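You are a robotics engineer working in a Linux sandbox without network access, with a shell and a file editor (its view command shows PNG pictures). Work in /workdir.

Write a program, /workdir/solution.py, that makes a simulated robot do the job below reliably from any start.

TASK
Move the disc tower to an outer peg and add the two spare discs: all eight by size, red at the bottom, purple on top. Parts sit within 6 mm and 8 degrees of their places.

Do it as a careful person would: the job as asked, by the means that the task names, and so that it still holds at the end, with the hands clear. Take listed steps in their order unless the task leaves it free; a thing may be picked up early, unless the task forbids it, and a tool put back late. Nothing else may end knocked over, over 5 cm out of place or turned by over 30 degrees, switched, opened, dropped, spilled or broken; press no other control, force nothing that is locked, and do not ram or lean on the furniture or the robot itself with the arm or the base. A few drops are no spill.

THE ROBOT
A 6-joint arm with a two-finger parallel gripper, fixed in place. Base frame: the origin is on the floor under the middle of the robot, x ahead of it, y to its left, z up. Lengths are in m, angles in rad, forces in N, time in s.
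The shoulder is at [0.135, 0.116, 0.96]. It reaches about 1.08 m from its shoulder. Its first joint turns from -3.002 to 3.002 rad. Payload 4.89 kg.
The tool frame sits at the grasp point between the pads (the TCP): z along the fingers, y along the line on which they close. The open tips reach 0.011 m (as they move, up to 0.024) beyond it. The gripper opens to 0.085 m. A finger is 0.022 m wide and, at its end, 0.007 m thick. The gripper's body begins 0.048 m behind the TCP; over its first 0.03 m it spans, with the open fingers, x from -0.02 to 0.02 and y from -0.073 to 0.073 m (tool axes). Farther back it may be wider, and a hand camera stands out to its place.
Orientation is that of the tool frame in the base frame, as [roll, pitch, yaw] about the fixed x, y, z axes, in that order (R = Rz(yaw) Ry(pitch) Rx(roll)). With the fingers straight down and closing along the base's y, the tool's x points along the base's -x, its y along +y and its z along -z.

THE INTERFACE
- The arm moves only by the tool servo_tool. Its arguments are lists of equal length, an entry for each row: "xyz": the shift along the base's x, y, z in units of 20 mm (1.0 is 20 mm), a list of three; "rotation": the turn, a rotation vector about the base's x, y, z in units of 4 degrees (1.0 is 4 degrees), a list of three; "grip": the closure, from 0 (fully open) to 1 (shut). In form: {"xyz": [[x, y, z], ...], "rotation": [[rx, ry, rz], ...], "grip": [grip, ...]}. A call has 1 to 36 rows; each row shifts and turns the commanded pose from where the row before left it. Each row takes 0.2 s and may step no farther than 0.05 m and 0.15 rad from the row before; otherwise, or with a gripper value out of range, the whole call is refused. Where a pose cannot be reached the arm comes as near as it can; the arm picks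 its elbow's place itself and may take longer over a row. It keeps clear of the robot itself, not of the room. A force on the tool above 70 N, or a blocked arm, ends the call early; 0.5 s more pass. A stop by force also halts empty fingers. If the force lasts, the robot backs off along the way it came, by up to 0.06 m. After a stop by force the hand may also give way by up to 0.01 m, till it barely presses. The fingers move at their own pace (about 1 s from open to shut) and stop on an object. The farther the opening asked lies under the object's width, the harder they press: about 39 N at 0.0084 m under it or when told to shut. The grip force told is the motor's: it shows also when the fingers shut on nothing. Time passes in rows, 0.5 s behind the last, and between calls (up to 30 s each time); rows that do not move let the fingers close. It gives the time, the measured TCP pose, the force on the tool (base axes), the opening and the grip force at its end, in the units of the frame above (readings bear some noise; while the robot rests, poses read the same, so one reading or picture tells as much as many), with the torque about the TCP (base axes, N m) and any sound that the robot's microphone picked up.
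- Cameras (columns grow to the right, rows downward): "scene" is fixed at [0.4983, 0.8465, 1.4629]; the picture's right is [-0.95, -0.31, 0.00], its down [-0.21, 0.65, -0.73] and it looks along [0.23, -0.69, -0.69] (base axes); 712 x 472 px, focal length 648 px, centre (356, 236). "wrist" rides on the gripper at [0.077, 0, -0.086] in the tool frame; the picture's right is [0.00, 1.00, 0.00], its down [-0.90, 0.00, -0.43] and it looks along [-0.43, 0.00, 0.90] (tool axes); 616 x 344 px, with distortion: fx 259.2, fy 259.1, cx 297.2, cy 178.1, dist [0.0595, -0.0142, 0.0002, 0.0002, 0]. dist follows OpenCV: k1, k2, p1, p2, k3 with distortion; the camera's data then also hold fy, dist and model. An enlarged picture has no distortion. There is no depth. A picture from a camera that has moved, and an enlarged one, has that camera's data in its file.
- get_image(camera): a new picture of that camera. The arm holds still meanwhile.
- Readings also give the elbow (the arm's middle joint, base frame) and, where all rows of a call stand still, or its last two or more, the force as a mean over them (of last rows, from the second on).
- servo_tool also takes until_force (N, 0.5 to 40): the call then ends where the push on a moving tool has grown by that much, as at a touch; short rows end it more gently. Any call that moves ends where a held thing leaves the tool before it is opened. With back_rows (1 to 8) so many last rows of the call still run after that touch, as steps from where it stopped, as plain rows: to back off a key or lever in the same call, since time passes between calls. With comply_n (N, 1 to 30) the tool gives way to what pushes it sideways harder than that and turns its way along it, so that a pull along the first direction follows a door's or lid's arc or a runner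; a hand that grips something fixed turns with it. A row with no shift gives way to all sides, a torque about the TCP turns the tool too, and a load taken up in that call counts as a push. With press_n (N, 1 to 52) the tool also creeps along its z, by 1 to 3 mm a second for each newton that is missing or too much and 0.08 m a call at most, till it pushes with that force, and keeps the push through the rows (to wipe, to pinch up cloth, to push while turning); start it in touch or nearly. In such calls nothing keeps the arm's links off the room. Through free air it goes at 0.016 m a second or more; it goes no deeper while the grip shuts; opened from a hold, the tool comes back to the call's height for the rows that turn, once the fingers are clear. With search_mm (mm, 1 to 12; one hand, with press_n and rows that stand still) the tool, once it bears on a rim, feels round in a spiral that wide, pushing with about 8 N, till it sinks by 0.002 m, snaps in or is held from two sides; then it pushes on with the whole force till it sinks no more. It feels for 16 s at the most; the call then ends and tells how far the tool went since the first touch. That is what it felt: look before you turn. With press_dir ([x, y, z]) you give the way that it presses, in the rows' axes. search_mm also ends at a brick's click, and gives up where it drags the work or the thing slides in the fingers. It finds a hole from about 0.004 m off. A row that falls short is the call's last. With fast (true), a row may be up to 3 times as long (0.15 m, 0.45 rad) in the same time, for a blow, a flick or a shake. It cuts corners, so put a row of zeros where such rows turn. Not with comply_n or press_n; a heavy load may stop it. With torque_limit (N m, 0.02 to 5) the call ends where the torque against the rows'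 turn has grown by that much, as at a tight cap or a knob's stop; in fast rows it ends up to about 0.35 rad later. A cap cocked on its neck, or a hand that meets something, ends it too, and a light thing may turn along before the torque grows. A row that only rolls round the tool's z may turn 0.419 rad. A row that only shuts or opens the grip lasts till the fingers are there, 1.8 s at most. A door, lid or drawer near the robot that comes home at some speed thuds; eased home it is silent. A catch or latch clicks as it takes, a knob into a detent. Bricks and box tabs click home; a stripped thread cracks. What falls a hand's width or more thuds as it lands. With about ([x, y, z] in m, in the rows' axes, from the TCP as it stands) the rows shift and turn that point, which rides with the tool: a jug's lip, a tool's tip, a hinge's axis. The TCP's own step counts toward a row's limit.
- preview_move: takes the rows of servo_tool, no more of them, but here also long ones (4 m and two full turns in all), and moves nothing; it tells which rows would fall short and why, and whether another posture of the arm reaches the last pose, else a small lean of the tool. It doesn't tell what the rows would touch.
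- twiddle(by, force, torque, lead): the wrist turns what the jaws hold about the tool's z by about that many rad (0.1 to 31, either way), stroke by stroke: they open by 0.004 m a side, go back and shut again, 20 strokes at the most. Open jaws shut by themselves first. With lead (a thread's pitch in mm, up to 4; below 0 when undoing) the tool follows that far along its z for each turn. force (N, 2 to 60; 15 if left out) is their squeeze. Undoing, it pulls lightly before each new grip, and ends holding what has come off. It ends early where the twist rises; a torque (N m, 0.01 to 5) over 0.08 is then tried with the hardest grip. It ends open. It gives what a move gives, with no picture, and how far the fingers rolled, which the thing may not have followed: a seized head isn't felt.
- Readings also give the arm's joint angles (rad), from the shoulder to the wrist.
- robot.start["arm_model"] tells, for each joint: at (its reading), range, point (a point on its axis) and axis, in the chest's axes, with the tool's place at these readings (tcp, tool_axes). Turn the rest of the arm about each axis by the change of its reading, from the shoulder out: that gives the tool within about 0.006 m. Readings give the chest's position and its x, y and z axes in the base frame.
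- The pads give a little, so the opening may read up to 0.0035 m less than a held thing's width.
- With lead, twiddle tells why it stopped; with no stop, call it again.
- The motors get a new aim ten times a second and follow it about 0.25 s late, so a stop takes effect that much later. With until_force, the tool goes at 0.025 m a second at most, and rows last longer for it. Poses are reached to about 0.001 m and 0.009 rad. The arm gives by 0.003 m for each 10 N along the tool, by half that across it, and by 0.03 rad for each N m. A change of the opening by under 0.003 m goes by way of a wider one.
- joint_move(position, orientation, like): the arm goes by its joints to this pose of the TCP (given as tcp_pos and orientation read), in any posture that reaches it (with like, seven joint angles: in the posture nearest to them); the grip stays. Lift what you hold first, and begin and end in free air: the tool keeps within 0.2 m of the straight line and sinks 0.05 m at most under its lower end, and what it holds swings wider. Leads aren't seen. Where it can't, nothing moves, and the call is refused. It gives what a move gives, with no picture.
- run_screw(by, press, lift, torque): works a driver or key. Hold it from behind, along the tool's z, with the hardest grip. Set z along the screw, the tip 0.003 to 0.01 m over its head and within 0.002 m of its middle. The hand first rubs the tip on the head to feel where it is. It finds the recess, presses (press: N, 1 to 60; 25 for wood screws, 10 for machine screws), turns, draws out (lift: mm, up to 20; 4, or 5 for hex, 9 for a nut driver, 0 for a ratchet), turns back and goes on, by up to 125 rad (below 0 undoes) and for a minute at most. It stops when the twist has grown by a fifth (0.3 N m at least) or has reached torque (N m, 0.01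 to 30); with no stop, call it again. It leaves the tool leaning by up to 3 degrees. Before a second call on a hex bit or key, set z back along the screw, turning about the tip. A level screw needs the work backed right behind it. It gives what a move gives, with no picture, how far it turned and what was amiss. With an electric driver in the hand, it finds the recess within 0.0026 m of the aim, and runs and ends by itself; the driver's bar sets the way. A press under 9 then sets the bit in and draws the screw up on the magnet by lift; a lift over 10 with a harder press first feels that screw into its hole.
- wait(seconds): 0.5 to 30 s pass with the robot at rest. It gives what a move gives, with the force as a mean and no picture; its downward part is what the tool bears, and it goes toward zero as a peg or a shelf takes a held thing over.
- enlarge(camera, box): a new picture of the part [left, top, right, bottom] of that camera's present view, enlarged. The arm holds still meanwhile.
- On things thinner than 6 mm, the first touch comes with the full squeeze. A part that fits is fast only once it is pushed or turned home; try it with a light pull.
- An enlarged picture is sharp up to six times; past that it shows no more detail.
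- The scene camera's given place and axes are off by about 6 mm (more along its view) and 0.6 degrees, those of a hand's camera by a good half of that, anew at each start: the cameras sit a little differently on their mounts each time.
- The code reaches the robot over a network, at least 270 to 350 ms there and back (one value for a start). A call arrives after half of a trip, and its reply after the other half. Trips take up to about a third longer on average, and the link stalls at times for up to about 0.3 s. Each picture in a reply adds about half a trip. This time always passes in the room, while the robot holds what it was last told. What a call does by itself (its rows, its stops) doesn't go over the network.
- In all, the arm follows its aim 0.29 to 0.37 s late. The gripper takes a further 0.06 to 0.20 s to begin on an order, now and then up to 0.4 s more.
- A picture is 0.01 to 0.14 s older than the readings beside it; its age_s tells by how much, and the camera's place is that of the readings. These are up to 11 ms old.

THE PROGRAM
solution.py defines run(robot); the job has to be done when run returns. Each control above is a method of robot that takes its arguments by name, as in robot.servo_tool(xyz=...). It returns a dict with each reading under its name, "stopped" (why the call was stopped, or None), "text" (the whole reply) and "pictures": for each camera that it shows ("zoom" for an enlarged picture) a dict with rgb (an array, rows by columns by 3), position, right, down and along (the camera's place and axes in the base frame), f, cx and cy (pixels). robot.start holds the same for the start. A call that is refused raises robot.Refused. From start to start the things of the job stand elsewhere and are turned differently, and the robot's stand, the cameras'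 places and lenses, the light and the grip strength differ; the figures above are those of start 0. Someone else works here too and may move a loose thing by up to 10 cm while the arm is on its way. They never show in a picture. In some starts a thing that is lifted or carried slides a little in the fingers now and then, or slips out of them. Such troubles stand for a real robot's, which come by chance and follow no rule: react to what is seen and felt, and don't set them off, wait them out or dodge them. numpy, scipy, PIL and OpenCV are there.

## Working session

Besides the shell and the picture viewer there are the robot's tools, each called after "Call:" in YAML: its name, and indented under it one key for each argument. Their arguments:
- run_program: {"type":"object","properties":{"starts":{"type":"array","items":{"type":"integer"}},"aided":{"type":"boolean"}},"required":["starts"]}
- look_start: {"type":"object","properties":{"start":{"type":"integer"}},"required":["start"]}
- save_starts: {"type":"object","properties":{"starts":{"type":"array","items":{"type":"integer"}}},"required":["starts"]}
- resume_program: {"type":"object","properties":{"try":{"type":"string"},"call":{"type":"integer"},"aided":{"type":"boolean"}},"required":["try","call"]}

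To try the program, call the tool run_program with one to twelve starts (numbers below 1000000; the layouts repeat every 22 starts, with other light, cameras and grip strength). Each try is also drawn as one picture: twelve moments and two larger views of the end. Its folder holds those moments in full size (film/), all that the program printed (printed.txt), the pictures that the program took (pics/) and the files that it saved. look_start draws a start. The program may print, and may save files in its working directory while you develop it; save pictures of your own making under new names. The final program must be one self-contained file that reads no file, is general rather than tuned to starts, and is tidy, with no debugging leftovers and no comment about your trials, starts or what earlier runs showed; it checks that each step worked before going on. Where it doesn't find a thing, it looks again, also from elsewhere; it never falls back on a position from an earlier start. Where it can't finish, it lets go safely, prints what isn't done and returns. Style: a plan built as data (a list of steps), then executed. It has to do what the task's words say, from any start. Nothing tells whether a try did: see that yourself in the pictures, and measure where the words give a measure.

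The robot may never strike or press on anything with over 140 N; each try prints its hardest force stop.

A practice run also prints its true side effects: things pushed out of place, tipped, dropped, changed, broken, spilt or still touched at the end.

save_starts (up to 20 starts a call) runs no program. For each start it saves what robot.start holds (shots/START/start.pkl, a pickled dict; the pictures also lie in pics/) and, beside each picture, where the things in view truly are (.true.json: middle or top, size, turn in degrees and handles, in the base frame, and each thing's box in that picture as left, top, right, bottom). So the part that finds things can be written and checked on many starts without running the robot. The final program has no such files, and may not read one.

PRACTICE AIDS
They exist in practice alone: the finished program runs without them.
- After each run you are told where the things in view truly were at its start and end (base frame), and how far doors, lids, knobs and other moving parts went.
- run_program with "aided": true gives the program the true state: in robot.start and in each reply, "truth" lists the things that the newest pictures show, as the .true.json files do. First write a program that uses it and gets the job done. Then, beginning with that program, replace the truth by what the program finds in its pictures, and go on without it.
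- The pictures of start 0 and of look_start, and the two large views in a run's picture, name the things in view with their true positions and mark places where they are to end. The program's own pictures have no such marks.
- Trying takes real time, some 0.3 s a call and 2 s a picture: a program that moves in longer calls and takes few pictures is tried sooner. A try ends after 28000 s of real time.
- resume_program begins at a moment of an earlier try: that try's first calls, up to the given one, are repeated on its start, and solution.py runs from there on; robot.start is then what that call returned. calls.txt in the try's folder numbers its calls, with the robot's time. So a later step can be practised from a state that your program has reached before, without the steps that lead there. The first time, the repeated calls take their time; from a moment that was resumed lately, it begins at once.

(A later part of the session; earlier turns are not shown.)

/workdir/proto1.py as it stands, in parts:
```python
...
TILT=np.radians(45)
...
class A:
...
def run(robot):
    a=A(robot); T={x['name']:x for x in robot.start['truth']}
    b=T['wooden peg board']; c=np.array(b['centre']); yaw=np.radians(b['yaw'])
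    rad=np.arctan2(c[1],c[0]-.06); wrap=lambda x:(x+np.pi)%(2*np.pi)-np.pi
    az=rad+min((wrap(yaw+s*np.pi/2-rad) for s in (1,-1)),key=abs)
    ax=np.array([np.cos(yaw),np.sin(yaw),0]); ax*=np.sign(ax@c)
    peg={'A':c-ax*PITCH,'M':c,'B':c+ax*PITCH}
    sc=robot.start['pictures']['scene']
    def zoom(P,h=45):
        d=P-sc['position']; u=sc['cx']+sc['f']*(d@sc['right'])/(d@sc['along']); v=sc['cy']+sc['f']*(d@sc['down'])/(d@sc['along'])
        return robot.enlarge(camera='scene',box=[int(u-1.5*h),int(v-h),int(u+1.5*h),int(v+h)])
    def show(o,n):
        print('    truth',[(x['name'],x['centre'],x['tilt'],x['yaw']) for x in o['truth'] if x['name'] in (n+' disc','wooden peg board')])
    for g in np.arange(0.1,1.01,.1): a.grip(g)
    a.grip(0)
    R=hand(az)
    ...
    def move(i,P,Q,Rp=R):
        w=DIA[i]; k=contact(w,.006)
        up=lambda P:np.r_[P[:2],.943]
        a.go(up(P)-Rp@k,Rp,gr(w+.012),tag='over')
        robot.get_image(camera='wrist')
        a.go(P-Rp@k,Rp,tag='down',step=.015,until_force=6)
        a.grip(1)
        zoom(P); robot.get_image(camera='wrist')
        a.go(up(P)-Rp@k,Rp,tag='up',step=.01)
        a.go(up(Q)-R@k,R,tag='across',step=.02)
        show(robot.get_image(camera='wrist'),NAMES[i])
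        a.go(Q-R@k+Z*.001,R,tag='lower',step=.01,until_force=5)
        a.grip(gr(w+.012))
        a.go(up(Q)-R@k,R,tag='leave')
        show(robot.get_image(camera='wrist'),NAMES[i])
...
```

Call:
run_program:
  starts: [11]
  aided: true

```text
start 11: the program ran to its end; ended at 88 s after 63 calls; force stops 0; side effects: none; picture: runs/006_start11/film.png
truly, at the start (base frame, m): wooden peg board middle [0.682, 0.426, 0.852], turned -39.0 degrees; red disc middle [0.553, 0.561, 0.788], turned 142.0 degrees; blue disc middle [0.682, 0.425, 0.8], turned -36.0 degrees; orange disc middle [0.682, 0.426, 0.815], turned -19.0 degrees; large green disc middle [0.682, 0.425, 0.831], turned -2.0 degrees; yellow disc middle [0.682, 0.426, 0.846], turned 15.0 degrees; pink disc middle [0.681, 0.426, 0.861], turned 32.0 degrees; small green disc middle [0.682, 0.426, 0.876], turned 49.0 degrees; purple disc middle [0.824, 0.265, 0.788], turned 134.0 degrees
truly, at the end (base frame, m): wooden peg board middle [0.682, 0.426, 0.852], turned -39.0 degrees; red disc middle [0.553, 0.561, 0.788], turned 142.0 degrees; blue disc middle [0.682, 0.425, 0.8], turned -36.0 degrees; orange disc middle [0.682, 0.426, 0.815], turned -19.0 degrees; large green disc middle [0.682, 0.425, 0.831], turned -2.0 degrees; yellow disc middle [0.682, 0.426, 0.846], turned 15.0 degrees; pink disc middle [0.681, 0.426, 0.861], turned 32.0 degrees; small green disc middle [0.682, 0.426, 0.876], turned 49.0 degrees; purple disc middle [0.824, 0.265, 0.788], turned 134.0 degrees; terminal cover middle [0.662, 0.686, 0.816], turned to -0.0 degrees (shut 0.0, open 85.0); red stop button middle [0.606, 0.781, 0.869], slid to 0.0 (shut 0.0, open 0.004); mains cord middle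 [0.986, 0.532, 0.783]
truly, parts that move: terminal cover turns from 0 (shut) to 85 (open) degrees: -0 at the start, -0 to -0 on the way, -0 at the end; red stop button slides from 0 (shut) to 4 (open) mm: 0 at the start, 0 to 0 on the way, 0 at the end
04, 0.295, 0.0, 1.874, 2.937, 1.361, -0.216]
  fix d [ 0.8 -1.2 -0.1] moved [ 1.4 -1.9  0.1] meas-cmd [-0.2  0.5  0.3] [-0.   -0.39  0.21] 74.6 [-1.0, 0.4, 0.3] [0.298, 0.295, 0.0, 1.874, 2.936, 1.358, -0.22]
      left [ 0.6 -0.7  0.2]
  fix d [-0.6  0.7 -0.2] moved [-0.8  0.5 -0.1] meas-cmd [-0.4  0.3  0.4] [-0.   -0.39  0.21] 75.7 [-0.6, -0.3, 0.0] [0.3, 0.293, 0.0, 1.874, 2.936, 1.36, -0.218]
      left [-0.2 -0.2  0.1]
  fix d [ 0.2  0.2 -0.1] moved [0.  0.  0.1] meas-cmd [-0.6  0.1  0.6] [-0.   -0.39  0.21] 76.9 [0.1, 0.5, 0.3] [0.3, 0.293, 0.0, 1.874, 2.936, 1.36, -0.218]
      left [-0.2 -0.2  0.2]
big d [ 0.  0. 50.] moved [ 0.7  0.8 49.5] meas-cmd [0.1 0.9 0.1] [-0.   -0.39  0.21] 78.9 [-0.9, 0.7, 0.0] [0.302, 0.234, 0.0, 1.806, 2.808, 1.361, -0.218]
  fix d [-0.1 -0.9 -0.1] moved [-0.3 -0.8 -0.2] meas-cmd [-0.1  1.  -0. ] [-0.   -0.39  0.21] 80.0 [0.7, -0.5, 0.2] [0.3, 0.234, 0.0, 1.81, 2.81, 1.36, -0.218]
      left [-0.2  0.1 -0.1]
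  fix d [ 0.2 -0.1  0.1] moved [0.  0.  0.1] meas-cmd [-0.3  1.1 -0. ] [-0.   -0.39  0.21] 81.2 [-0.4, -0.4, -0.5] [0.3, 0.234, 0.0, 1.81, 2.81, 1.36, -0.218]
      left [-0.2  0.1 -0. ]
  fix d [ 0.2 -0.1  0. ] moved [ 1.  -0.5  0. ] meas-cmd [ 0.5  0.7 -0. ] [-0.   -0.39  0.21] 82.4 [-0.5, 0.5, 0.2] [0.298, 0.234, 0.0, 1.808, 2.81, 1.358, -0.22]
      left [ 0.8 -0.4 -0. ]
big d [  0.   0. -50.] moved [  0.9   1.4 -49.4] meas-cmd [1.4 2.1 0.6] [-0.   -0.39  0.21] 84.4 [-0.3, 0.0, 0.2] [0.3, 0.298, 0.0, 1.869, 2.936, 1.36, -0.218]
  fix d [-1.4 -2.1 -0.6] moved [-2.8 -2.4 -0.3] meas-cmd [-0.   1.8  0.9] [-0.   -0.39  0.21] 85.6 [0.0, 0.9, -0.6] [0.298, 0.291, 0.0, 1.878, 2.937, 1.358, -0.22]
      left [-1.4 -0.3  0.3]
  fix d [ 1.4  0.3 -0.3] moved [ 1.7 -0.8 -0.6] meas-cmd [0.3 0.7 0.6] [-0.   -0.39  0.21] 86.8 [0.3, 0.2, 0.6] [0.295, 0.295, 0.0, 1.876, 2.939, 1.356, -0.222]
      left [ 0.3 -1.1 -0.3]
  fix d [-0.3  1.1  0.3] moved [-0.8  0.4 -0.2] meas-cmd [-0.2  0.   0.1] [-0.   -0.39  0.21] 88.0 [-0.4, 0.2, 0.3] [0.297, 0.293, 0.0, 1.878, 2.939, 1.358, -0.222]
      left [-0.5 -0.7 -0.5]
clock: 88.0
tcp_pos: [0.6585, 0.3768, 1.0443]
orientation: [-3.136, 0.791, -2.534]
force: [-0.4, 0.2, 0.3]
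wrist_torque: [0.0, 0.06, 0.0]
width: 0.0854
finger_force: 0.0
joint angles: [0.297, 0.293, 0.0, 1.878, 2.939, 1.358, -0.222]
elbow: [0.177, 0.0408, 1.3651]
joints allow a turn about the tool's z of: [3.142, -2.793]
chest position: [0.0001, -0.0001, 0.9599]
chest axes: [[1.0, 0.0, 0.0], [0.0, 1.0, 0.0], [0.0, 0.0, 1.0]]
```

```bash
cd /workdir; cat runs/006_start11/printed.txt | sed 's/, /,/g'
```

```text
 d [135.2 183.1  -9.8] moved [136.2 183.   -9.6] meas-cmd [ 1.  -0.1  0.2] [-0.14 -0.34  0.13] 3.2 [0.4,0.3,-0.4] [0.302,0.232,0.0,1.792,2.793,1.361,-0.218]
zero d [0. 0. 0.] moved [-0.1 -0.1 -0.2] meas-cmd [ 0.9 -0.2  0. ] [-0.   -0.39  0.21] 4.4 [0.2,0.7,-0.6] [0.3,0.234,0.0,1.794,2.794,1.36,-0.218]
zero d [0. 0. 0.] moved [0. 0. 0.] meas-cmd [ 0.9 -0.2  0. ] [-0.   -0.39  0.21] 5.6 [0.3,0.3,1.0] [0.3,0.234,0.0,1.794,2.794,1.36,-0.218]
x+ d [0.5 0.  0. ] moved [0.4 0.9 0.1] meas-cmd [0.8 0.7 0.1] [-0.   -0.39  0.21] 6.8 [1.1,0.0,-1.0] [0.302,0.236,0.0,1.791,2.794,1.361,-0.216]
x+ d [0.5 0.  0. ] moved [ 1.1 -0.7  0. ] meas-cmd [1.4 0.  0.1] [-0.   -0.39  0.21] 8.0 [-1.3,0.0,0.7] [0.3,0.236,0.0,1.789,2.794,1.36,-0.218]
x+ d [0.5 0.  0. ] moved [0. 0. 0.] meas-cmd [0.9 0.  0.1] [-0.   -0.39  0.21] 9.2 [-0.6,0.1,0.6] [0.3,0.236,0.0,1.789,2.794,1.36,-0.218]
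x+ d [0.5 0.  0. ] moved [ 1.3  0.6 -0.2] meas-cmd [ 1.7  0.6 -0.1] [-0.   -0.39  0.21] 10.3 [0.3,-0.1,0.3] [0.3,0.239,0.0,1.785,2.793,1.36,-0.218]
x+ d [0.5 0.  0. ] moved [0.  0.  0.2] meas-cmd [1.2 0.6 0.1] [-0.   -0.39  0.21] 11.5 [-0.2,-0.2,0.1] [0.3,0.239,0.0,1.785,2.793,1.36,-0.218]
x+ d [0.5 0.  0. ] moved [ 0.1  0.  -0.1] meas-cmd [0.8 0.6 0. ] [-0.   -0.39  0.21] 12.7 [1.0,0.0,0.3] [0.3,0.239,0.0,1.785,2.793,1.36,-0.218]
x- d [-0.5  0.   0. ] moved [-1.3 -0.6  0.2] meas-cmd [0.  0.  0.2] [-0.   -0.39  0.21] 13.9 [-0.3,0.6,-0.8] [0.3,0.236,0.0,1.789,2.793,1.36,-0.218]
x- d [-0.5  0.   0. ] moved [-0.3  0.1  0.1] meas-cmd [0.2 0.1 0.3] [-0.   -0.39  0.21] 15.0 [-0.9,-0.3,0.2] [0.3,0.236,0.0,1.789,2.793,1.36,-0.218]
x- d [-0.5  0.   0. ] moved [0.  0.1 0. ] meas-cmd [0.7 0.2 0.3] [-0.   -0.39  0.21] 16.2 [0.0,0.6,0.1] [0.3,0.236,0.0,1.789,2.793,1.36,-0.218]
x- d [-0.5  0.   0. ] moved [-0.7  0.5  0.1] meas-cmd [0.5 0.7 0.4] [-0.   -0.39  0.21] 17.3 [0.3,-0.7,-0.1] [0.302,0.236,0.0,1.791,2.794,1.361,-0.216]
x- d [-0.5  0.   0. ] moved [-0.9  0.6  0. ] meas-cmd [0.1 1.3 0.4] [-0.   -0.39  0.21] 18.5 [0.2,0.3,-0.2] [0.304,0.234,0.0,1.792,2.794,1.361,-0.216]
x- d [-0.5  0.   0. ] moved [-0.6 -1.1  0.2] meas-cmd [0.  0.2 0.6] [-0.   -0.39  0.21] 19.7 [0.4,0.3,0.0] [0.302,0.232,0.0,1.794,2.794,1.361,-0.218]
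y+ d [0. 1. 0.] moved [-0.1  1.4 -1.3] meas-cmd [-0.1  0.6 -0.7] [-0.   -0.39  0.21] 20.9 [-0.5,0.3,-0.7] [0.305,0.234,0.0,1.794,2.798,1.363,-0.215]
y+ d [0. 1. 0.] moved [0.1 0.8 1.1] meas-cmd [0.  0.4 0.4] [-0.   -0.39  0.21] 22.0 [-0.9,-0.2,0.5] [0.305,0.234,0.0,1.791,2.794,1.363,-0.215]
y+ d [0. 1. 0.] moved [ 0.8  1.1 -0.2] meas-cmd [0.8 0.5 0.2] [-0.   -0.39  0.21] 23.1 [-0.3,-0.3,0.1] [0.307,0.237,0.0,1.789,2.794,1.365,-0.213]
y+ d [0. 1. 0.] moved [-0.6  1.3  0.1] meas-cmd [0.2 0.8 0.3] [-0.   -0.39  0.21] 24.4 [-0.2,-1.2,0.1] [0.311,0.237,0.0,1.787,2.794,1.367,-0.211]
y- d [ 0. -1.  0.] moved [ 0.5 -1.6 -0.9] meas-cmd [ 0.7  0.2 -0.6] [-0.   -0.39  0.21] 25.5 [0.0,-0.1,-0.7] [0.307,0.237,0.0,1.791,2.796,1.365,-0.213]
y- d [ 0. -1.  0.] moved [-0.4 -0.8  0.2] meas-cmd [ 0.3  0.4 -0.4] [-0.   -0.39  0.21] 26.6 [0.5,0.2,0.2] [0.305,0.236,0.0,1.792,2.798,1.363,-0.215]
y- d [ 0. -1.  0.] moved [-0.6 -1.1  0.9] meas-cmd [-0.3  0.3  0.5] [-0.   -0.39  0.21] 27.8 [-0.9,0.1,0.4] [0.305,0.232,0.0,1.794,2.794,1.363,-0.215]
y- d [ 0. -1.  0.] moved [ 0.2 -1.1  0. ] meas-cmd [-0.1  0.2  0.5] [-0.   -0.39  0.21] 29.0 [0.0,-0.4,0.6] [0.302,0.232,0.0,1.794,2.794,1.361,-0.218]
z- d [ 0.  0. -1.] moved [ 0.  -0.3 -0.9] meas-cmd [-0.1 -0.1  0.6] [-0.   -0.39  0.21] 30.1 [-0.2,-0.5,0.4] [0.302,0.232,0.0,1.796,2.796,1.361,-0.218]
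z- d [ 0.  0. -1.] moved [ 0.5  1.2 -1.2] meas-cmd [0.4 1.1 0.4] [-0.   -0.39  0.21] 31.3 [-0.8,0.5,-0.1] [0.304,0.236,0.0,1.796,2.8,1.361,-0.216]
z- d [ 0.  0. -1.] moved [-0.2 -1.  -1.2] meas-cmd [0.2 0.1 0.2] [-0.   -0.39  0.21] 32.5 [0.3,-0.4,0.6] [0.302,0.234,0.0,1.799,2.803,1.361,-0.218]
z- d [ 0.  0. -1.] moved [ 0.3  0.8 -0.8] meas-cmd [0.5 0.9 0.4] [-0.   -0.39  0.21] 33.7 [0.0,0.4,-0.4] [0.304,0.237,0.0,1.798,2.805,1.361,-0.216]
down d [  0.   0. -20.] moved [ -0.6  -0.8 -20. ] meas-cmd [-0.1  0.1  0.4] [-0.   -0.39  0.21] 35.1 [-0.1,-0.4,0.5] [0.302,0.258,0.0,1.829,2.855,1.361,-0.218]
down d [  0.   0. -20.] moved [  1.5   1.1 -20.1] meas-cmd [1.4 1.2 0.3] [-0.   -0.39  0.21] 36.5 [0.3,-0.2,-0.7] [0.304,0.288,0.0,1.85,2.906,1.361,-0.216]
down d [  0.   0. -20.] moved [ -1.6  -0.3 -20.1] meas-cmd [-0.2  0.9  0.2] [-0.   -0.39  0.21] 37.8 [0.4,0.6,-0.1] [0.304,0.312,0.0,1.878,2.958,1.361,-0.216]
down d [  0.   0. -20.] moved [  0.7   0.3 -20.6] meas-cmd [ 0.5  1.2 -0.4] [-0.   -0.39  0.21] 39.2 [0.0,0.6,-0.7] [0.304,0.344,0.0,1.897,3.011,1.361,-0.216]
up d [ 0.  0. 20.] moved [-0.1  0.1 19.8] meas-cmd [ 0.4  1.3 -0.6] [-0.07 -0.3   0.09] 40.6 [0.0,0.5,-0.7] [0.304,0.314,0.0,1.876,2.958,1.361,-0.216]
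up d [ 0.  0. 20.] moved [ 0.3 -0.1 20.6] meas-cmd [ 0.7  1.2 -0. ] [-0.   -0.39  0.21] 42.0 [0.6,-0.3,0.0] [0.304,0.286,0.0,1.852,2.908,1.361,-0.216]
up d [ 0.  0. 20.] moved [ 0.   0.1 19.7] meas-cmd [ 0.7  1.3 -0.3] [-0.   -0.39  0.21] 43.3 [-0.7,-0.4,0.0] [0.304,0.262,0.0,1.826,2.857,1.361,-0.216]
up d [ 0.  0. 20.] moved [-0.5 -1.  20.8] meas-cmd [0.2 0.3 0.5] [-0.   -0.39  0.21] 44.7 [0.0,0.0,-0.6] [0.302,0.236,0.0,1.799,2.805,1.361,-0.218]
down pad d [  0.   0. -20.] moved [ -0.2   0.1 -19.5] meas-cmd [0.  0.4 1. ] [-0.   -0.39  0.21] 46.8 [0.4,-0.6,-0.1] [0.302,0.258,0.0,1.827,2.854,1.361,-0.216]
down pad d [  0.   0. -20.] moved [  0.4   0.8 -21. ] meas-cmd [ 0.4  1.2 -0. ] [-0.   -0.39  0.21] 49.0 [-0.7,-0.3,-0.2] [0.304,0.286,0.0,1.854,2.908,1.361,-0.216]
down pad d [  0.   0. -20.] moved [  0.   -1.7 -19.2] meas-cmd [ 0.4 -0.5  0.8] [-0.   -0.39  0.21] 51.1 [-1.1,0.0,-0.4] [0.3,0.311,0.0,1.878,2.957,1.36,-0.218]
down pad d [  0.   0. -20.] moved [ -0.3   1.5 -20.4] meas-cmd [0.1 1.  0.4] [-0.   -0.39  0.21] 53.3 [0.0,-0.3,0.2] [0.304,0.342,0.0,1.897,3.009,1.361,-0.216]
up slow d [ 0.  0. 20.] moved [-0.3 -0.4 20. ] meas-cmd [-0.2  0.6  0.4] [-0.07 -0.3   0.09] 55.0 [0.6,0.0,-0.4] [0.302,0.312,0.0,1.878,2.957,1.361,-0.216]
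up slow d [ 0.  0. 20.] moved [ 0.5 -0.8 20.2] meas-cmd [ 0.3 -0.2  0.6] [-0.   -0.39  0.21] 56.9 [0.2,0.0,-0.9] [0.302,0.284,0.0,1.855,2.906,1.36,-0.218]
up slow d [ 0.  0. 20.] moved [ 0.   0.9 20. ] meas-cmd [0.3 0.7 0.6] [-0.   -0.39  0.21] 58.6 [0.7,-0.2,-0.4] [0.302,0.26,0.0,1.826,2.854,1.361,-0.216]
up slow d [ 0.  0. 20.] moved [-0.8  0.2 19.1] meas-cmd [-0.5  0.9 -0.3] [-0.   -0.39  0.21] 60.4 [-0.4,-0.8,-0.3] [0.304,0.237,0.0,1.801,2.808,1.361,-0.216]
big d [  0.   0. -50.] moved [  1.6  -0.7 -49.5] meas-cmd [1.1 0.2 0.2] [-0.   -0.39  0.21] 62.4 [0.0,0.4,-0.2] [0.3,0.3,0.0,1.866,2.934,1.36,-0.218]
  fix d [-1.1 -0.2 -0.2] moved [-0.9  0.2 -0.3] meas-cmd [1.3 0.6 0.1] [-0.   -0.39  0.21] 63.6 [0.2,0.4,-0.1] [0.302,0.298,0.0,1.866,2.932,1.361,-0.216]
      left [ 0.2  0.4 -0.1]
  fix d [-0.2 -0.4  0.1] moved [0. 0. 0.] meas-cmd [ 1.5  1.  -0. ] [-0.   -0.39  0.21] 64.8 [0.6,-0.2,0.7] [0.302,0.298,0.0,1.866,2.932,1.361,-0.216]
      left [ 0.2  0.4 -0.1]
  fix d [-0.2 -0.4  0.1] moved [-0.8 -0.8  0. ] meas-cmd [ 0.9  0.6 -0.1] [-0.   -0.39  0.21] 65.9 [-0.1,-0.6,0.4] [0.3,0.297,0.0,1.869,2.934,1.36,-0.218]
      left [-0.6 -0.4 -0.1]
big d [ 0.  0. 50.] moved [ 0.3 -0.2 51.5] meas-cmd [1.2 0.4 1.4] [-0.   -0.39  0.21] 67.9 [-0.5,0.0,0.9] [0.3,0.234,0.0,1.801,2.803,1.36,-0.218]
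  fix d [-1.2 -0.4 -1.4] moved [-1.7 -0.6 -1.7] meas-cmd [0.7 0.2 1.1] [-0.   -0.39  0.21] 69.0 [-0.1,0.2,-0.2] [0.3,0.23,0.0,1.808,2.808,1.36,-0.218]
      left [-0.5 -0.2 -0.3]
  fix d [0.5 0.2 0.3] moved [0.  0.1 0. ] meas-cmd [0.2 0.1 0.8] [-0.   -0.39  0.21] 70.3 [-0.6,-0.6,-0.8] [0.3,0.23,0.0,1.808,2.808,1.36,-0.218]
      left [-0.5 -0.1 -0.3]
  fix d [0.5 0.1 0.3] moved [0.4 0.9 0. ] meas-cmd [0.1 0.9 0.5] [-0.   -0.39  0.21] 71.5 [-0.4,0.3,0.4] [0.302,0.234,0.0,1.806,2.806,1.361,-0.218]
      left [-0.1  0.8 -0.3]
big d [  0.   0. -50.] moved [ -0.9   0.3 -50.4] meas-cmd [-0.8  1.2  0.1] [-0.   -0.39  0.21] 73.4 [0.2,-0.9,-0.1] [0.304,0.295,0.0,1.874,2.937,1.361,-0.216]
  fix d [ 0.8 -1.2 -0.1] moved [ 1.4 -1.9  0.1] meas-cmd [-0.2  0.5  0.3] [-0.   -0.39  0.21] 74.6 [-1.0,0.4,0.3] [0.298,0.295,0.0,1.874,2.936,1.358,-0.22]
      left [ 0.6 -0.7  0.2]
  fix d [-0.6  0.7 -0.2] moved [-0.8  0.5 -0.1] meas-cmd [-0.4  0.3  0.4] [-0.   -0.39  0.21] 75.7 [-0.6,-0.3,0.0] [0.3,0.293,0.0,1.874,2.936,1.36,-0.218]
      left [-0.2 -0.2  0.1]
  fix d [ 0.2  0.2 -0.1] moved [0.  0.  0.1] meas-cmd [-0.6  0.1  0.6] [-0.   -0.39  0.21] 76.9 [0.1,0.5,0.3] [0.3,0.293,0.0,1.874,2.936,1.36,-0.218]
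      left [-0.2 -0.2  0.2]
big d [ 0.  0. 50.] moved [ 0.7  0.8 49.5] meas-cmd [0.1 0.9 0.1] [-0.   -0.39  0.21] 78.9 [-0.9,0.7,0.0] [0.302,0.234,0.0,1.806,2.808,1.361,-0.218]
  fix d [-0.1 -0.9 -0.1] moved [-0.3 -0.8 -0.2] meas-cmd [-0.1  1.  -0. ] [-0.   -0.39  0.21] 80.0 [0.7,-0.5,0.2] [0.3,0.234,0.0,1.81,2.81,1.36,-0.218]
      left [-0.2  0.1 -0.1]
  fix d [ 0.2 -0.1  0.1] moved [0.  0.  0.1] meas-cmd [-0.3  1.1 -0. ] [-0.   -0.39  0.21] 81.2 [-0.4,-0.4,-0.5] [0.3,0.234,0.0,1.81,2.81,1.36,-0.218]
      left [-0.2  0.1 -0. ]
  fix d [ 0.2 -0.1  0. ] moved [ 1.  -0.5  0. ] meas-cmd [ 0.5  0.7 -0. ] [-0.   -0.39  0.21] 82.4 [-0.5,0.5,0.2] [0.298,0.234,0.0,1.808,2.81,1.358,-0.22]
      left [ 0.8 -0.4 -0. ]
big d [  0.   0. -50.] moved [  0.9   1.4 -49.4] meas-cmd [1.4 2.1 0.6] [-0.   -0.39  0.21] 84.4 [-0.3,0.0,0.2] [0.3,0.298,0.0,1.869,2.936,1.36,-0.218]
  fix d [-1.4 -2.1 -0.6] moved [-2.8 -2.4 -0.3] meas-cmd [-0.   1.8  0.9] [-0.   -0.39  0.21] 85.6 [0.0,0.9,-0.6] [0.298,0.291,0.0,1.878,2.937,1.358,-0.22]
      left [-1.4 -0.3  0.3]
  fix d [ 1.4  0.3 -0.3] moved [ 1.7 -0.8 -0.6] meas-cmd [0.3 0.7 0.6] [-0.   -0.39  0.21] 86.8 [0.3,0.2,0.6] [0.295,0.295,0.0,1.876,2.939,1.356,-0.222]
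      left [ 0.3 -1.1 -0.3]
  fix d [-0.3  1.1  0.3] moved [-0.8  0.4 -0.2] meas-cmd [-0.2  0.   0.1] [-0.   -0.39  0.21] 88.0 [-0.4,0.2,0.3] [0.297,0.293,0.0,1.878,2.939,1.358,-0.222]
      left [-0.5 -0.7 -0.5]
clock: 88.0
tcp_pos: [0.6585,0.3768,1.0443]
orientation: [-3.136,0.791,-2.534]
force: [-0.4,0.2,0.3]
wrist_torque: [0.0,0.06,0.0]
width: 0.0854
finger_force: 0.0
joint angles: [0.297,0.293,0.0,1.878,2.939,1.358,-0.222]
elbow: [0.177,0.0408,1.3651]
joints allow a turn about the tool's z of: [3.142,-2.793]
chest position: [0.0001,-0.0001,0.9599]
chest axes: [[1.0,0.0,0.0],[0.0,1.0,0.0],[0.0,0.0,1.0]]
```

```bash
mkdir -p /workdir/src; cd /workdir; cat > solution.py <<'E'
import numpy as np, pickle, cv2
from scipy.spatial.transform import Rotation
UP=np.array([0,0,1.]); TILT=np.radians(45)
NAMES=['red','blue','orange','large green','yellow','pink','small green','purple']
RAD=[(.063-.00465*i)/2 for i in range(8)]
H=.0153; TABLE=.78; PLANK=.0122; TOP=.145; PITCH=.0685; PEG=.0054
def wrap(a): return (a+np.pi)%(2*np.pi)-np.pi
def heading(a): return np.array([np.cos(a),np.sin(a),0])
def attitude(az,tilt=TILT):
    f=heading(az); z=f*np.sin(tilt)-UP*np.cos(tilt); x=-f*np.cos(tilt)-UP*np.sin(tilt)
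    return np.c_[x,np.cross(z,x),z]
def tip(w): return np.sqrt(.0575**2-(.037-(.0854-w)/2)**2)-.033
def pinch(w,d=.006): return np.array([.011-d*.7071,0,tip(w)-d*.7071])
def boxes(w):
    t,y=tip(w),w/2; out=[]
    for lo,hi in (((-.011,y,t-.04),(.011,y+.0075,t)),((-.01,y,t-.045),(.01,y+.014,t-.005)),((-.014,y,t-.058),(.014,y+.031,t-.044))):
        out+=[(lo,hi),((lo[0],-hi[1],lo[2]),(hi[0],-lo[1],hi[2]))]
    s=max(y+.031,.068)
    out+=[((-.02,-s,-.1),(.02,s,t-.058)),((-.04,-.04,-.29),(.04,.04,-.085)),((-.056,-.019,-.125),(-.03,.019,-.083)),
          ((.03,-.008,-.125),(.08,.008,-.092)),((.064,-.016,-.121),(.091,.016,-.081)),((.08,-.016,-.115),(.098,.016,-.092))]
    return np.array(out)
def gap(p,R,w,balls):
    b=boxes(w); q=(balls[None,:,:3]-p[:,None])@R
    d=np.maximum(np.maximum(b[:,0]-q[:,:,None],q[:,:,None]-b[:,1]),0)
    return (np.sqrt((d*d).sum(-1)).min(-1)-balls[:,3]).min(-1)
def wrist(p,R):
    w2=p-.242*R[:,2]; d=w2-[.06,0,.96]
    q=np.arctan2(d[:,1],d[:,0])-np.arcsin(.134/np.hypot(d[:,0],d[:,1]))
    n=np.c_[-np.sin(q),np.cos(q),0*q]; k=np.cross(R[:,2],n); k/=np.linalg.norm(k,axis=1)[:,None]
    w1=w2-.1*k; e=w1-.134*n
    return w1,e,.817-np.linalg.norm(e-[.06,0,.96],axis=1)
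def ring(c,i):
    t=np.arange(16)*np.pi/8; r=RAD[i]-H/2
    return np.c_[c+r*np.c_[np.cos(t),np.sin(t),0*t],np.full(16,H/2)]
class Arm:
    def __init__(s,r):
        s.r=r; s.g=0; s.take(r.start); s.ap,s.aR,s.n=s.p.copy(),s.R.copy(),1; s.log=open('log.txt','w'); s.shots=[]
    def say(s,*a): print(round(s.o['clock']),*a,file=s.log,flush=True)
    def take(s,o):
        s.o=o; s.p=np.array(o['tcp_pos']); s.R=Rotation.from_euler('xyz',o['orientation']).as_matrix(); s.w=o['width']
    def go(s,p,R,w=None,step=.03,touch=None,tag=''):
        if w is not None: s.g=float(np.clip(1-w/.0854,0,1))
        d=p-s.ap; v=Rotation.from_matrix(R@s.aR.T).as_rotvec()
        n=int(max(1,np.ceil(np.linalg.norm(d)/step),np.ceil(np.linalg.norm(v)/.12))); left=n
        while left:
            m=min(left,36); left-=m
            o=s.r.servo_tool(xyz=[(d/n/.02).tolist()]*m,rotation=[(np.degrees(v)/n/4).tolist()]*m,grip=[s.g]*m,**({'until_force':touch} if touch else {}))
            s.take(o)
            if o['stopped']: break
        ok=not o['stopped'] and np.linalg.norm(s.p-p)<.005
        if ok:
            s.n=min(s.n+1,5); s.ap=p+(s.p-p)/s.n; s.aR=Rotation.from_rotvec(Rotation.from_matrix(s.R@R.T).as_rotvec()/s.n).as_matrix()@R
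        else: s.ap,s.aR,s.n=s.p.copy(),s.R.copy(),1
        s.say(tag,'err',((s.p-p)*1000).round(1),'F',o['force'],'w',o['width'],o['finger_force'],o['stopped'],[l for l in o['text'].split('\n') if l.split(':')[0] not in ('clock','tcp_pos','orientation','force','wrist_torque','width','finger_force','joint angles','elbow','chest position','chest axes',"joints allow a turn about the tool's z of")])
        return ok
    def grip(s,w):
        s.g=float(np.clip(1-w/.0854,0,1)); s.take(s.r.servo_tool(xyz=[[0,0,0]],rotation=[[0,0,0]],grip=[s.g])); s.say('grip',s.w,s.o['finger_force'],s.o['force'])
    def look(s,tag,box=None,cam='wrist'):
        o=s.r.enlarge(camera=cam,box=box) if box else s.r.get_image(camera=cam)
        pic=dict(list(o['pictures'].values())[0]); pic['rgb']=cv2.imencode('.png',pic['rgb'])[1]
        T={x['name']:x for x in o['truth']}
        s.shots.append(dict(tag=tag,pic=pic,p=s.p,R=s.R,w=s.w,truth=T,cam=cam)); return T
def run(robot):
    a=Arm(robot)
    try: job(a,robot)
    finally: pickle.dump(a.shots,open('shots.pkl','wb'))
def job(a,robot):
    S={}; D={}
    def see(tag,**k):
        T=a.look(tag,**k); upd(T); return T
    def upd(T):
        if 'wooden peg board' in T:
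            b=T['wooden peg board']; c=np.r_[b['centre'][:2],TABLE]
            if 'c' in S and np.linalg.norm(c-S['c'])>.003: print(a.o['clock'],'BOARD moved',c-S['c'],b['yaw'],b['tilt'])
            S['c']=c; S['yaw']=np.radians(b['yaw'])
        for i,n in enumerate(NAMES):
            if n+' disc' in T: D[i]=np.array(T[n+' disc']['centre'])
    upd({x['name']:x for x in robot.start['truth']})
    def peg(k): return S['c']+k*PITCH*heading(S['yaw'])
    def balls(skip):
        e,n=heading(S['yaw']),heading(S['yaw']+np.pi/2)
        out=[np.r_[peg(k)+UP*z,PEG] for k in(-1,0,1) for z in np.arange(TOP-.004,.01,-.007)]
        out+=[np.r_[S['c']+e*x+n*y+UP*.006,.0065] for x in np.linspace(-.095,.095,20) for y in np.linspace(-.034,.034,5)]
        return np.vstack([out]+[ring(D[i],i) for i in D if i!=skip])
    def rate(P,i,az,B):
        R=attitude(az); w=2*RAD[i]; p=P-R@pinch(w); g=gap(p,R,w+.012,B)
        w1,e,slack=wrist(p,R); hi=p.copy(); hi[:,2]=TABLE+.185
        slack=np.minimum(slack,wrist(hi,R)[2])
        for c in (w1,e,(w1+e)/2): g=np.minimum(g,(np.linalg.norm(c[:,None]-B[None,:,:3],axis=2)-B[:,3]).min(1)-.065)
        rel=wrap(az-np.arctan2(P[:,1],P[:,0]-.06))
        return np.where((slack>.008)&(g>.003)&(np.abs(rel)<1.8),-np.minimum(g,.012)*100+.25*rel**2,np.inf),g
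    def best(P,i):
        B=balls(i); A=np.radians(np.arange(-180,180,3)); r=[rate(P[None],i,az,B) for az in A]; k=int(np.argmin([x[0][0] for x in r]))
        a.say('best',NAMES[i],np.degrees(A[k]),r[k]); return A[k] if np.isfinite(r[k][0][0]) else None
    def spot(i):
        B=balls(i); g=np.arange(-.2,.201,.01); P=S['c']+np.array([[x,y,H/2] for x in g for y in g])
        free=(np.linalg.norm(P[:,None,:2]-B[None,:,:2],axis=2)-B[:,3]).min(1)-RAD[i]
        hull=cv2.convexHull(B[:,:2].astype('f4')) if 'hull' not in S else S['hull']; S['hull']=hull
        out=np.array([-cv2.pointPolygonTest(hull,(float(x),float(y)),True) for x,y in P[:,:2]])
        k=(free>.014)&(out<.06); P,out=P[k],out[k]
        rad=np.arctan2(S['c'][1],S['c'][0]-.06); A=rad+np.radians(np.arange(-75,76,15))
        C=np.array([rate(P,i,az,B)[0] for az in A])+30*np.maximum(out,0)+3*np.linalg.norm(P-S['c'],axis=1)
        for f in np.argsort(C,axis=None)[:200]:
            m,k=np.unravel_index(f,C.shape); old=D[i]; D[i]=P[k]; B0=balls(0); D[i]=old
            if min(rate(D[0][None],0,az,B0)[0][0] for az in A)<-.6: break
        a.say('spot',NAMES[i],P[k],np.degrees(A[m]),C[m,k],out[k]); return P[k],A[m]
    def view(T,az,tilt,dist,tag):
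        R=attitude(az,tilt); along=R@[-.30,0,.954]; p=T-along*dist-R@[.077,0,-.086]; a.go(p,R,tag=tag); see(tag)
    rad=np.arctan2(S['c'][1],S['c'][0]-.06)
    a.go(np.r_[a.p[:2],max(a.p[2],1.08)],a.R)
    view(S['c'],rad,np.radians(10),.45,'survey')
    for daz,tilt,dist in ((-35,15,.30),(35,15,.30),(25,42,.3),(-25,42,.3)): view(S['c']+UP*.06,rad+np.radians(daz),np.radians(tilt),dist,'calib')
    K=min((-1,1),key=lambda k:np.linalg.norm(peg(k)[:2]-[.06,0]))
    high=lambda P:np.r_[P[:2],TABLE+TOP+.019]
    def held(i,tag):
        T=see(tag+' '+NAMES[i],box=[207,175,387,275]); t=T.get(NAMES[i]+' disc')
        if t is None: print(a.o['clock'],'LOST',NAMES[i]); return None
        k=a.R.T@(np.array(t['centre'])-a.p); e=a.R@(k-pinch(2*RAD[i])); a.say('inhand',NAMES[i],(e*1000).round(1),t['tilt'],a.w)
        if np.linalg.norm(e)>.003 or t['tilt']>2: print(a.o['clock'],'INHAND',tag,NAMES[i],(e*1000).round(1),t['tilt'],a.w)
        return k if np.linalg.norm(e)<.02 else None
    def pick(i):
        for attempt in range(4):
            P=D[i].copy(); az=best(P,i)
            if az is None: print('no grasp',NAMES[i],P); return False
            R=attitude(az); w=2*RAD[i]; k=pinch(w); onpeg=min(np.linalg.norm((P-peg(j))[:2]) for j in(-1,0,1))<.005
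            a.go(high(P)-R@k,R,w+.012,tag='over')
            if not onpeg: a.go(P+UP*.045-R@k,R,tag='hover')
            see('prepick '+NAMES[i])
            if np.linalg.norm(D[i]-P)>.004:
                print(a.o['clock'],'MOVED',NAMES[i],D[i]-P); a.go(np.r_[a.p[:2],.97],R); continue
            P[2]=TABLE+H/2+(PLANK+H*round((P[2]-TABLE-PLANK-H/2)/H) if P[2]>TABLE+.015 else 0)
            if onpeg: P[:2]=min((peg(j) for j in(-1,0,1)),key=lambda q:np.linalg.norm((q-P)[:2]))[:2]
            if not a.go(P-R@k,R,step=.01,touch=4,tag='down'):
                print(a.o['clock'],'BUMP',NAMES[i],a.p-(P-R@k)); see('bump'); a.go(np.r_[a.p[:2],.97],R); continue
            a.grip(0)
            if abs(a.w-w)>.004: print(a.o['clock'],'MISS',NAMES[i],a.w); see('miss'); a.grip(w+.012); a.go(np.r_[a.p[:2],.97],R); continue
            if a.go(high(P)-R@k,R,step=.012,tag='up'): return True
            lost(i,'up')
    def lost(i,tag):
        print(a.o['clock'],'DROP',tag,NAMES[i],a.o['stopped'],a.p,a.w); see('drop'); a.grip(2*RAD[i]+.012); a.go(np.r_[a.p[:2],.97],a.R)
        view(S['c'],rad,np.radians(10),.45,'survey'); T=see('dropscene',cam='scene'); print('   now',T.get(NAMES[i]+' disc'),'board',S)
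    def put(i,P,az,onpeg):
        R=attitude(az); k=pinch(2*RAD[i])
        if not a.go(high(P)-R@k,R,step=.02,tag='across'): return lost(i,'across')
        if onpeg: see('preplace '+NAMES[i]); P=np.r_[peg(K)[:2],P[2]]
        k=held(i,'held')
        if k is None: return lost(i,'held')
        if onpeg:
            a.go(high(P)-R@k,R,tag='align')
            if not a.go(high(P)-UP*.025-R@k,R,step=.002,touch=3,tag='thread'): print(a.o['clock'],'THREAD',NAMES[i],a.o['stopped'],a.p); see('thread')
        if not a.go(P+UP*.004-R@k,R,step=.01,touch=4,tag='lower'):
            print(a.o['clock'],'LOWER',NAMES[i],a.o['stopped'],a.p-(P-R@k))
            if a.w<2*RAD[i]-.005: return lost(i,'lower')
        a.go(P-UP*.002-R@k,R,step=.0007,touch=2.5,tag='set')
        a.grip(2*RAD[i]+.012)
        if not onpeg: a.go(a.ap+UP*.045,R); see('placed '+NAMES[i])
        a.go(high(P)-R@k,R,step=.02,tag='leave')
        if onpeg: see('placed '+NAMES[i])
        if np.linalg.norm(D[i]-P)>.004: print(a.o['clock'],'MISPLACED',NAMES[i],D[i]-P); return
        return True
    for i in range(6,0,-1):
        for t in range(3):
            P,az=spot(i)
            if not pick(i): return
            if put(i,P,az,False): break
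        else: return
    for i in range(8):
        for t in range(3):
            P=peg(K)+UP*(PLANK+H*(i+.5)); az=best(P,i)
            if not pick(i): return
            if put(i,P,az,True): break
            if np.linalg.norm(D[i]-P)<.004: break
        else: return
    view(peg(K)+UP*.07,rad,np.radians(42),.3,'final')
    print('DONE')
E
cp solution.py proto2.py
```

```text
(no output)
```

Call:
run_program:
  starts: [0,3,13,14]
  aided: true

```text
start 0: the program ran to its end; ended at 476 s after 219 calls; force stops 0; side effects: none; picture: runs/007_start0/film.png
truly, at the start (base frame, m): wooden peg board middle [0.74, 0.397, 0.852], turned 123.0 degrees; red disc middle [0.552, 0.359, 0.788], turned 150.0 degrees; blue disc middle [0.74, 0.397, 0.8], turned 125.0 degrees; orange disc middle [0.74, 0.396, 0.815], turned 142.0 degrees; large green disc middle [0.74, 0.397, 0.831], turned 159.0 degrees; yellow disc middle [0.739, 0.397, 0.846], turned 176.0 degrees; pink disc middle [0.741, 0.397, 0.861], turned -167.0 degrees; small green disc middle [0.739, 0.397, 0.876], turned -150.0 degrees; purple disc middle [0.75, 0.215, 0.788], turned 77.0 degrees
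truly, at the end (base frame, m): wooden peg board middle [0.739, 0.398, 0.852], turned 123.0 degrees; red disc middle [0.701, 0.457, 0.8], turned 133.0 degrees; blue disc middle [0.701, 0.455, 0.815], turned 116.0 degrees; orange disc middle [0.701, 0.456, 0.831], turned 139.0 degrees; large green disc middle [0.702, 0.455, 0.846], turned 164.0 degrees; yellow disc middle [0.702, 0.456, 0.861], turned 180.0 degrees; pink disc middle [0.701, 0.456, 0.876], turned -162.0 degrees; small green disc middle [0.701, 0.455, 0.892], turned -136.0 degrees; purple disc middle [0.702, 0.454, 0.907], turned 82.0 degrees; terminal cover middle [0.661, 0.615, 0.816], turned to -0.0 degrees (shut 0.0, open 85.0); red stop button middle [0.606, 0.71, 0.869], slid to 0.0 (shut 0.0, open 0.004); power unit middle [0.678, 0.698, 0.818], turned -45.0 degrees; black capacitor middle [0.69, 0.773, 0.863], turned -45.0 degrees
truly, parts that move: terminal cover turns from 0 (shut) to 85 (open) degrees: -0 at the start, -0 to -0 on the way, -0 at the end; red stop button slides from 0 (shut) to 4 (open) mm: 0 at the start, 0 to 0 on the way, 0 at the end
231.4 INHAND held red [ 2.5  1.4 -3.2] 6 0.0602
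336.2 INHAND held large green [ 3.   0.8 -1.8] 5 0.0472
399.0 INHAND held pink [ 2.   0.8 -2.5] 7 0.038
428.3 INHAND held small green [ 2.3  0.5 -2.6] 5 0.0333
459.5 INHAND held purple [-1.9 -0.9  1. ] 4 0.0291
DONE

start 3: the program ran to its end; ended at 520 s after 253 calls; force stops 0; side effects: none; picture: runs/007_start3/film.png
truly, at the start (base frame, m): wooden peg board middle [0.697, 0.508, 0.852], turned -48.0 degrees; red disc middle [0.508, 0.563, 0.788], turned -20.0 degrees; blue disc middle [0.697, 0.508, 0.8], turned -46.0 degrees; orange disc middle [0.697, 0.509, 0.815], turned -29.0 degrees; large green disc middle [0.697, 0.508, 0.831], turned -12.0 degrees; yellow disc middle [0.698, 0.508, 0.846], turned 5.0 degrees; pink disc middle [0.696, 0.508, 0.861], turned 22.0 degrees; small green disc middle [0.698, 0.509, 0.876], turned 39.0 degrees; purple disc middle [0.794, 0.409, 0.788], turned 93.0 degrees
truly, at the end (base frame, m): wooden peg board middle [0.702, 0.512, 0.852], turned -47.0 degrees; red disc middle [0.655, 0.56, 0.8], turned -26.0 degrees; blue disc middle [0.656, 0.561, 0.815], turned -37.0 degrees; orange disc middle [0.656, 0.563, 0.831], turned -19.0 degrees; large green disc middle [0.655, 0.562, 0.846], turned -5.0 degrees; yellow disc middle [0.655, 0.562, 0.861], turned 1.0 degrees; pink disc middle [0.656, 0.562, 0.876], turned 6.0 degrees; small green disc middle [0.655, 0.563, 0.892], turned -6.0 degrees; purple disc middle [0.654, 0.563, 0.907], turned 51.0 degrees; terminal cover middle [0.626, 0.792, 0.816], turned to -0.0 degrees (shut 0.0, open 85.0); red stop button middle [0.57, 0.887, 0.869], slid to 0.0 (shut 0.0, open 0.004)
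truly, parts that move: terminal cover turns from 0 (shut) to 85 (open) degrees: -0 at the start, -0 to -0 on the way, -0 at the end; red stop button slides from 0 (shut) to 4 (open) mm: 0 at the start, 0 to 0 on the way, 0 at the end
 15
34.5 BOARD moved [-0.012 -0.012  0.   ] -47.0 0
34.5 MOVED small green [-0.019 -0.019 -0.007]
77.8 INHAND held pink [-3.4 -1.6 -0.6] 0 0.0382
203.2 DROP up blue stopped in row 4: the held thing left the tool; the commanded pose is now the measured one [0.6954 0.5057 0.8372] 0.0109
   now {'name': 'blue disc', 'centre': [0.705, 0.512, 0.8], 'size': [0.058, 0.058, 0.015], 'yaw': -33.0, 'tilt': 0, 'foot_top_z': [0.792, 0.808]} board {'c': array([0.703, 0.513, 0.78 ]), 'yaw': np.float64(-0.8203047484373349), 'hull': array([[[0.801575  , 0.409     ]],

       [[0.8009984 , 0.41189882]],

       [[0.7858343 , 0.46015167]],

       [[0.77914304, 0.46758312]],

       [[0.6921561 , 0.56419194]],

       [[0.66539085, 0.5939177 ]],

       [[0.6586995 , 0.6013492 ]],

       [[0.508     , 0.58685   ]],

       [[0.498873  , 0.58503455]],

       [[0.4911355 , 0.5798645 ]],

       [[0.48596546, 0.572127  ]],

       [[0.48415   , 0.563     ]],

       [[0.48596546, 0.553873  ]],

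       [[0.4911355 , 0.5461355 ]],

       [[0.498873  , 0.5409655 ]],

       [[0.7353005 , 0.4146508 ]],

       [[0.79110116, 0.40200162]],

       [[0.794     , 0.401425  ]],

       [[0.79689884, 0.40200162]],

       [[0.79935634, 0.40364367]],

       [[0.8009984 , 0.40610117]]], dtype=float32)}
229.0 INHAND held blue [-2.7 -0.7  1.5] 0 0.0565
323.8 DROP up orange stopped in row 4: the held thing left the tool; the commanded pose is now the measured one [0.7457 0.3667 0.8243] 0.0024
   now {'name': 'orange disc', 'centre': [0.757, 0.371, 0.788], 'size': [0.054, 0.054, 0.015], 'yaw': -9.0, 'tilt': 0, 'foot_top_z': [0.78, 0.795]} board {'c': array([0.703, 0.513, 0.78 ]), 'yaw': np.float64(-0.8203047484373349), 'hull': array([[[0.801575  , 0.409     ]],

       [[0.8009984 , 0.41189882]],

       [[0.7858343 , 0.46015167]],

       [[0.77914304, 0.46758312]],

       [[0.6921561 , 0.56419194]],

       [[0.66539085, 0.5939177 ]],

       [[0.6586995 , 0.6013492 ]],

       [[0.508     , 0.58685   ]],

       [[0.498873  , 0.58503455]],

       [[0.4911355 , 0.5798645 ]],

       [[0.48596546, 0.572127  ]],

       [[0.48415   , 0.563     ]],

       [[0.48596546, 0.553873  ]],

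       [[0.4911355 , 0.5461355 ]],

       [[0.498873  , 0.5409655 ]],

       [[0.7353005 , 0.4146508 ]],

       [[0.79110116, 0.40200162]],

       [[0.794     , 0.401425  ]],

       [[0.79689884, 0.40200162]],

       [[0.79935634, 0.40364367]],

       [[0.8009984 , 0.40610117]]], dtype=float32)}
DONE

start 13: the program ran to its end; ended at 510 s after 231 calls; force stops 0; side effects: none; picture: runs/007_start13/film.png
truly, at the start (base frame, m): wooden peg board middle [0.738, 0.499, 0.852], turned -148.0 degrees; red disc middle [0.526, 0.507, 0.788], turned -135.0 degrees; blue disc middle [0.737, 0.499, 0.8], turned -145.0 degrees; orange disc middle [0.739, 0.498, 0.815], turned -128.0 degrees; large green disc middle [0.738, 0.499, 0.831], turned -111.0 degrees; yellow disc middle [0.738, 0.498, 0.846], turned -94.0 degrees; pink disc middle [0.738, 0.499, 0.861], turned -77.0 degrees; small green disc middle [0.738, 0.498, 0.876], turned -60.0 degrees; purple disc middle [0.859, 0.427, 0.788], turned -101.0 degrees
truly, at the end (base frame, m): wooden peg board middle [0.738, 0.498, 0.852], turned -148.0 degrees; red disc middle [0.68, 0.461, 0.8], turned -162.0 degrees; blue disc middle [0.679, 0.461, 0.815], turned 148.0 degrees; orange disc middle [0.679, 0.462, 0.831], turned 168.0 degrees; large green disc middle [0.68, 0.461, 0.846], turned 161.0 degrees; yellow disc middle [0.679, 0.461, 0.861], turned 170.0 degrees; pink disc middle [0.68, 0.462, 0.876], turned -129.0 degrees; small green disc middle [0.679, 0.462, 0.892], turned -152.0 degrees; purple disc middle [0.679, 0.462, 0.907], turned -99.0 degrees; terminal cover middle [0.697, 0.721, 0.816], turned to -0.0 degrees (shut 0.0, open 85.0)
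truly, parts that move: terminal cover turns from 0 (shut) to 85 (open) degrees: -0 at the start, -0 to -0 on the way, -0 at the end; red stop button slides from 0 (shut) to 4 (open) mm: 0 at the start, 0 to 0 on the way, 0 at the end
69.5 INHAND held pink [-1.  -0.9 -1.4] 4 0.038
243.4 DROP up red stopped in row 14: the held thing left the tool; the commanded pose is now the measured one [0.5238 0.5009 0.9388] 0.0151
   now {'name': 'red disc', 'centre': [0.524, 0.542, 0.788], 'size': [0.063, 0.063, 0.015], 'yaw': -147.0, 'tilt': 0, 'foot_top_z': [0.78, 0.795]} board {'c': array([0.738, 0.499, 0.78 ]), 'yaw': np.float64(-2.5830872929516078), 'hull': array([[[0.866575  , 0.427     ]],

       [[0.8659984 , 0.42989883]],

       [[0.8365818 , 0.5205087 ]],

       [[0.8185646 , 0.54934233]],

       [[0.8005473 , 0.57817596]],

       [[0.526     , 0.53085   ]],

       [[0.516873  , 0.52903455]],

       [[0.5091355 , 0.5238645 ]],

       [[0.5039655 , 0.516127  ]],

       [[0.50215   , 0.507     ]],

       [[0.5039655 , 0.497873  ]],

       [[0.5091355 , 0.4901355 ]],

       [[0.516873  , 0.48496547]],

       [[0.6754527 , 0.41982403]],

       [[0.859     , 0.419425  ]],

       [[0.86189884, 0.42000163]],

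       [[0.86435634, 0.42164367]],

       [[0.8659984 , 0.42410117]]], dtype=float32)}
494.1 INHAND held purple [ 0.7  0.1 -0.8] 4 0.0288
DONE

start 14: the program ran to its end; ended at 112 s after 60 calls; force stops 0; side effects: disc pink on the floor; picture: runs/007_start14/film.png
truly, at the start (base frame, m): wooden peg board middle [0.79, 0.414, 0.852], turned 33.0 degrees; red disc middle [0.539, 0.486, 0.788], turned -95.0 degrees; blue disc middle [0.79, 0.414, 0.8], turned 35.0 degrees; orange disc middle [0.789, 0.414, 0.815], turned 52.0 degrees; large green disc middle [0.79, 0.414, 0.831], turned 69.0 degrees; yellow disc middle [0.79, 0.415, 0.846], turned 86.0 degrees; pink disc middle [0.79, 0.413, 0.861], turned 103.0 degrees; small green disc middle [0.79, 0.415, 0.876], turned 120.0 degrees; purple disc middle [0.87, 0.22, 0.788], turned 7.0 degrees
truly, at the end (base frame, m): wooden peg board middle [0.79, 0.414, 0.852], turned 33.0 degrees; red disc middle [0.539, 0.486, 0.788], turned -95.0 degrees; blue disc middle [0.79, 0.414, 0.8], turned 35.0 degrees; orange disc middle [0.789, 0.414, 0.815], turned 52.0 degrees; large green disc middle [0.79, 0.414, 0.831], turned 69.0 degrees; yellow disc middle [0.79, 0.415, 0.846], turned 86.0 degrees; pink disc middle [0.367, -0.134, 0.008], turned 126.0 degrees; small green disc middle [0.731, 0.485, 0.788], turned -165.0 degrees; purple disc middle [0.87, 0.219, 0.788], turned 8.0 degrees
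truly, parts that move: terminal cover turns from 0 (shut) to 85 (open) degrees: -0 at the start, -0 to -0 on the way, -0 at the end; red stop button slides from 0 (shut) to 4 (open) mm: 0 at the start, 0 to 0 on the way, 0 at the end
71.1 DROP across pink stopped in row 4: the held thing left the tool; the commanded pose is now the measured one [0.7913 0.4039 0.9631] 0.0
   now {'name': 'pink disc', 'centre': [0.366, -0.134, 0.011], 'size': [0.04, 0.04, 0.015], 'yaw': 133.0, 'tilt': 172, 'foot_top_z': [-0.001, 0.022]} board {'c': array([0.79 , 0.414, 0.78 ]), 'yaw': np.float64(0.5759586531581288), 'hull': array([[[0.8881914 , 0.4372259 ]],

       [[0.8789326 , 0.4514833 ]],

       [[0.851156  , 0.4942555 ]],

       [[0.539     , 0.50985   ]],

       [[0.529873  , 0.5080345 ]],

       [[0.5221355 , 0.5028645 ]],

       [[0.51696545, 0.495127  ]],

       [[0.51515   , 0.486     ]],

       [[0.51696545, 0.476873  ]],

       [[0.5221355 , 0.4691355 ]],

       [[0.8646437 , 0.21464367]],

       [[0.8671012 , 0.21300161]],

       [[0.87      , 0.212425  ]],

       [[0.8728988 , 0.21300161]],

       [[0.8753563 , 0.21464367]],

       [[0.87699836, 0.21710117]],

       [[0.877575  , 0.22      ]]], dtype=float32)}
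91.0 BUMP pink [0.0420743  0.0626277  0.17640249]
97.0 BUMP pink [0.04124041 0.06302873 0.17640249]
103.2 BUMP pink [0.04124041 0.06302873 0.17640249]
109.7 BUMP pink [0.04124041 0.06302873 0.17640249]
```

```bash
cd /workdir; ls runs runs/*start13
```

```text
runs:
002_start1
004_start2
005_start11
006_start11
007_start0
007_start13
007_start14
007_start3

runs/007_start13:
calls.txt
film
film.png
log.txt
pics
printed.txt
shots.pkl
solution.py
```

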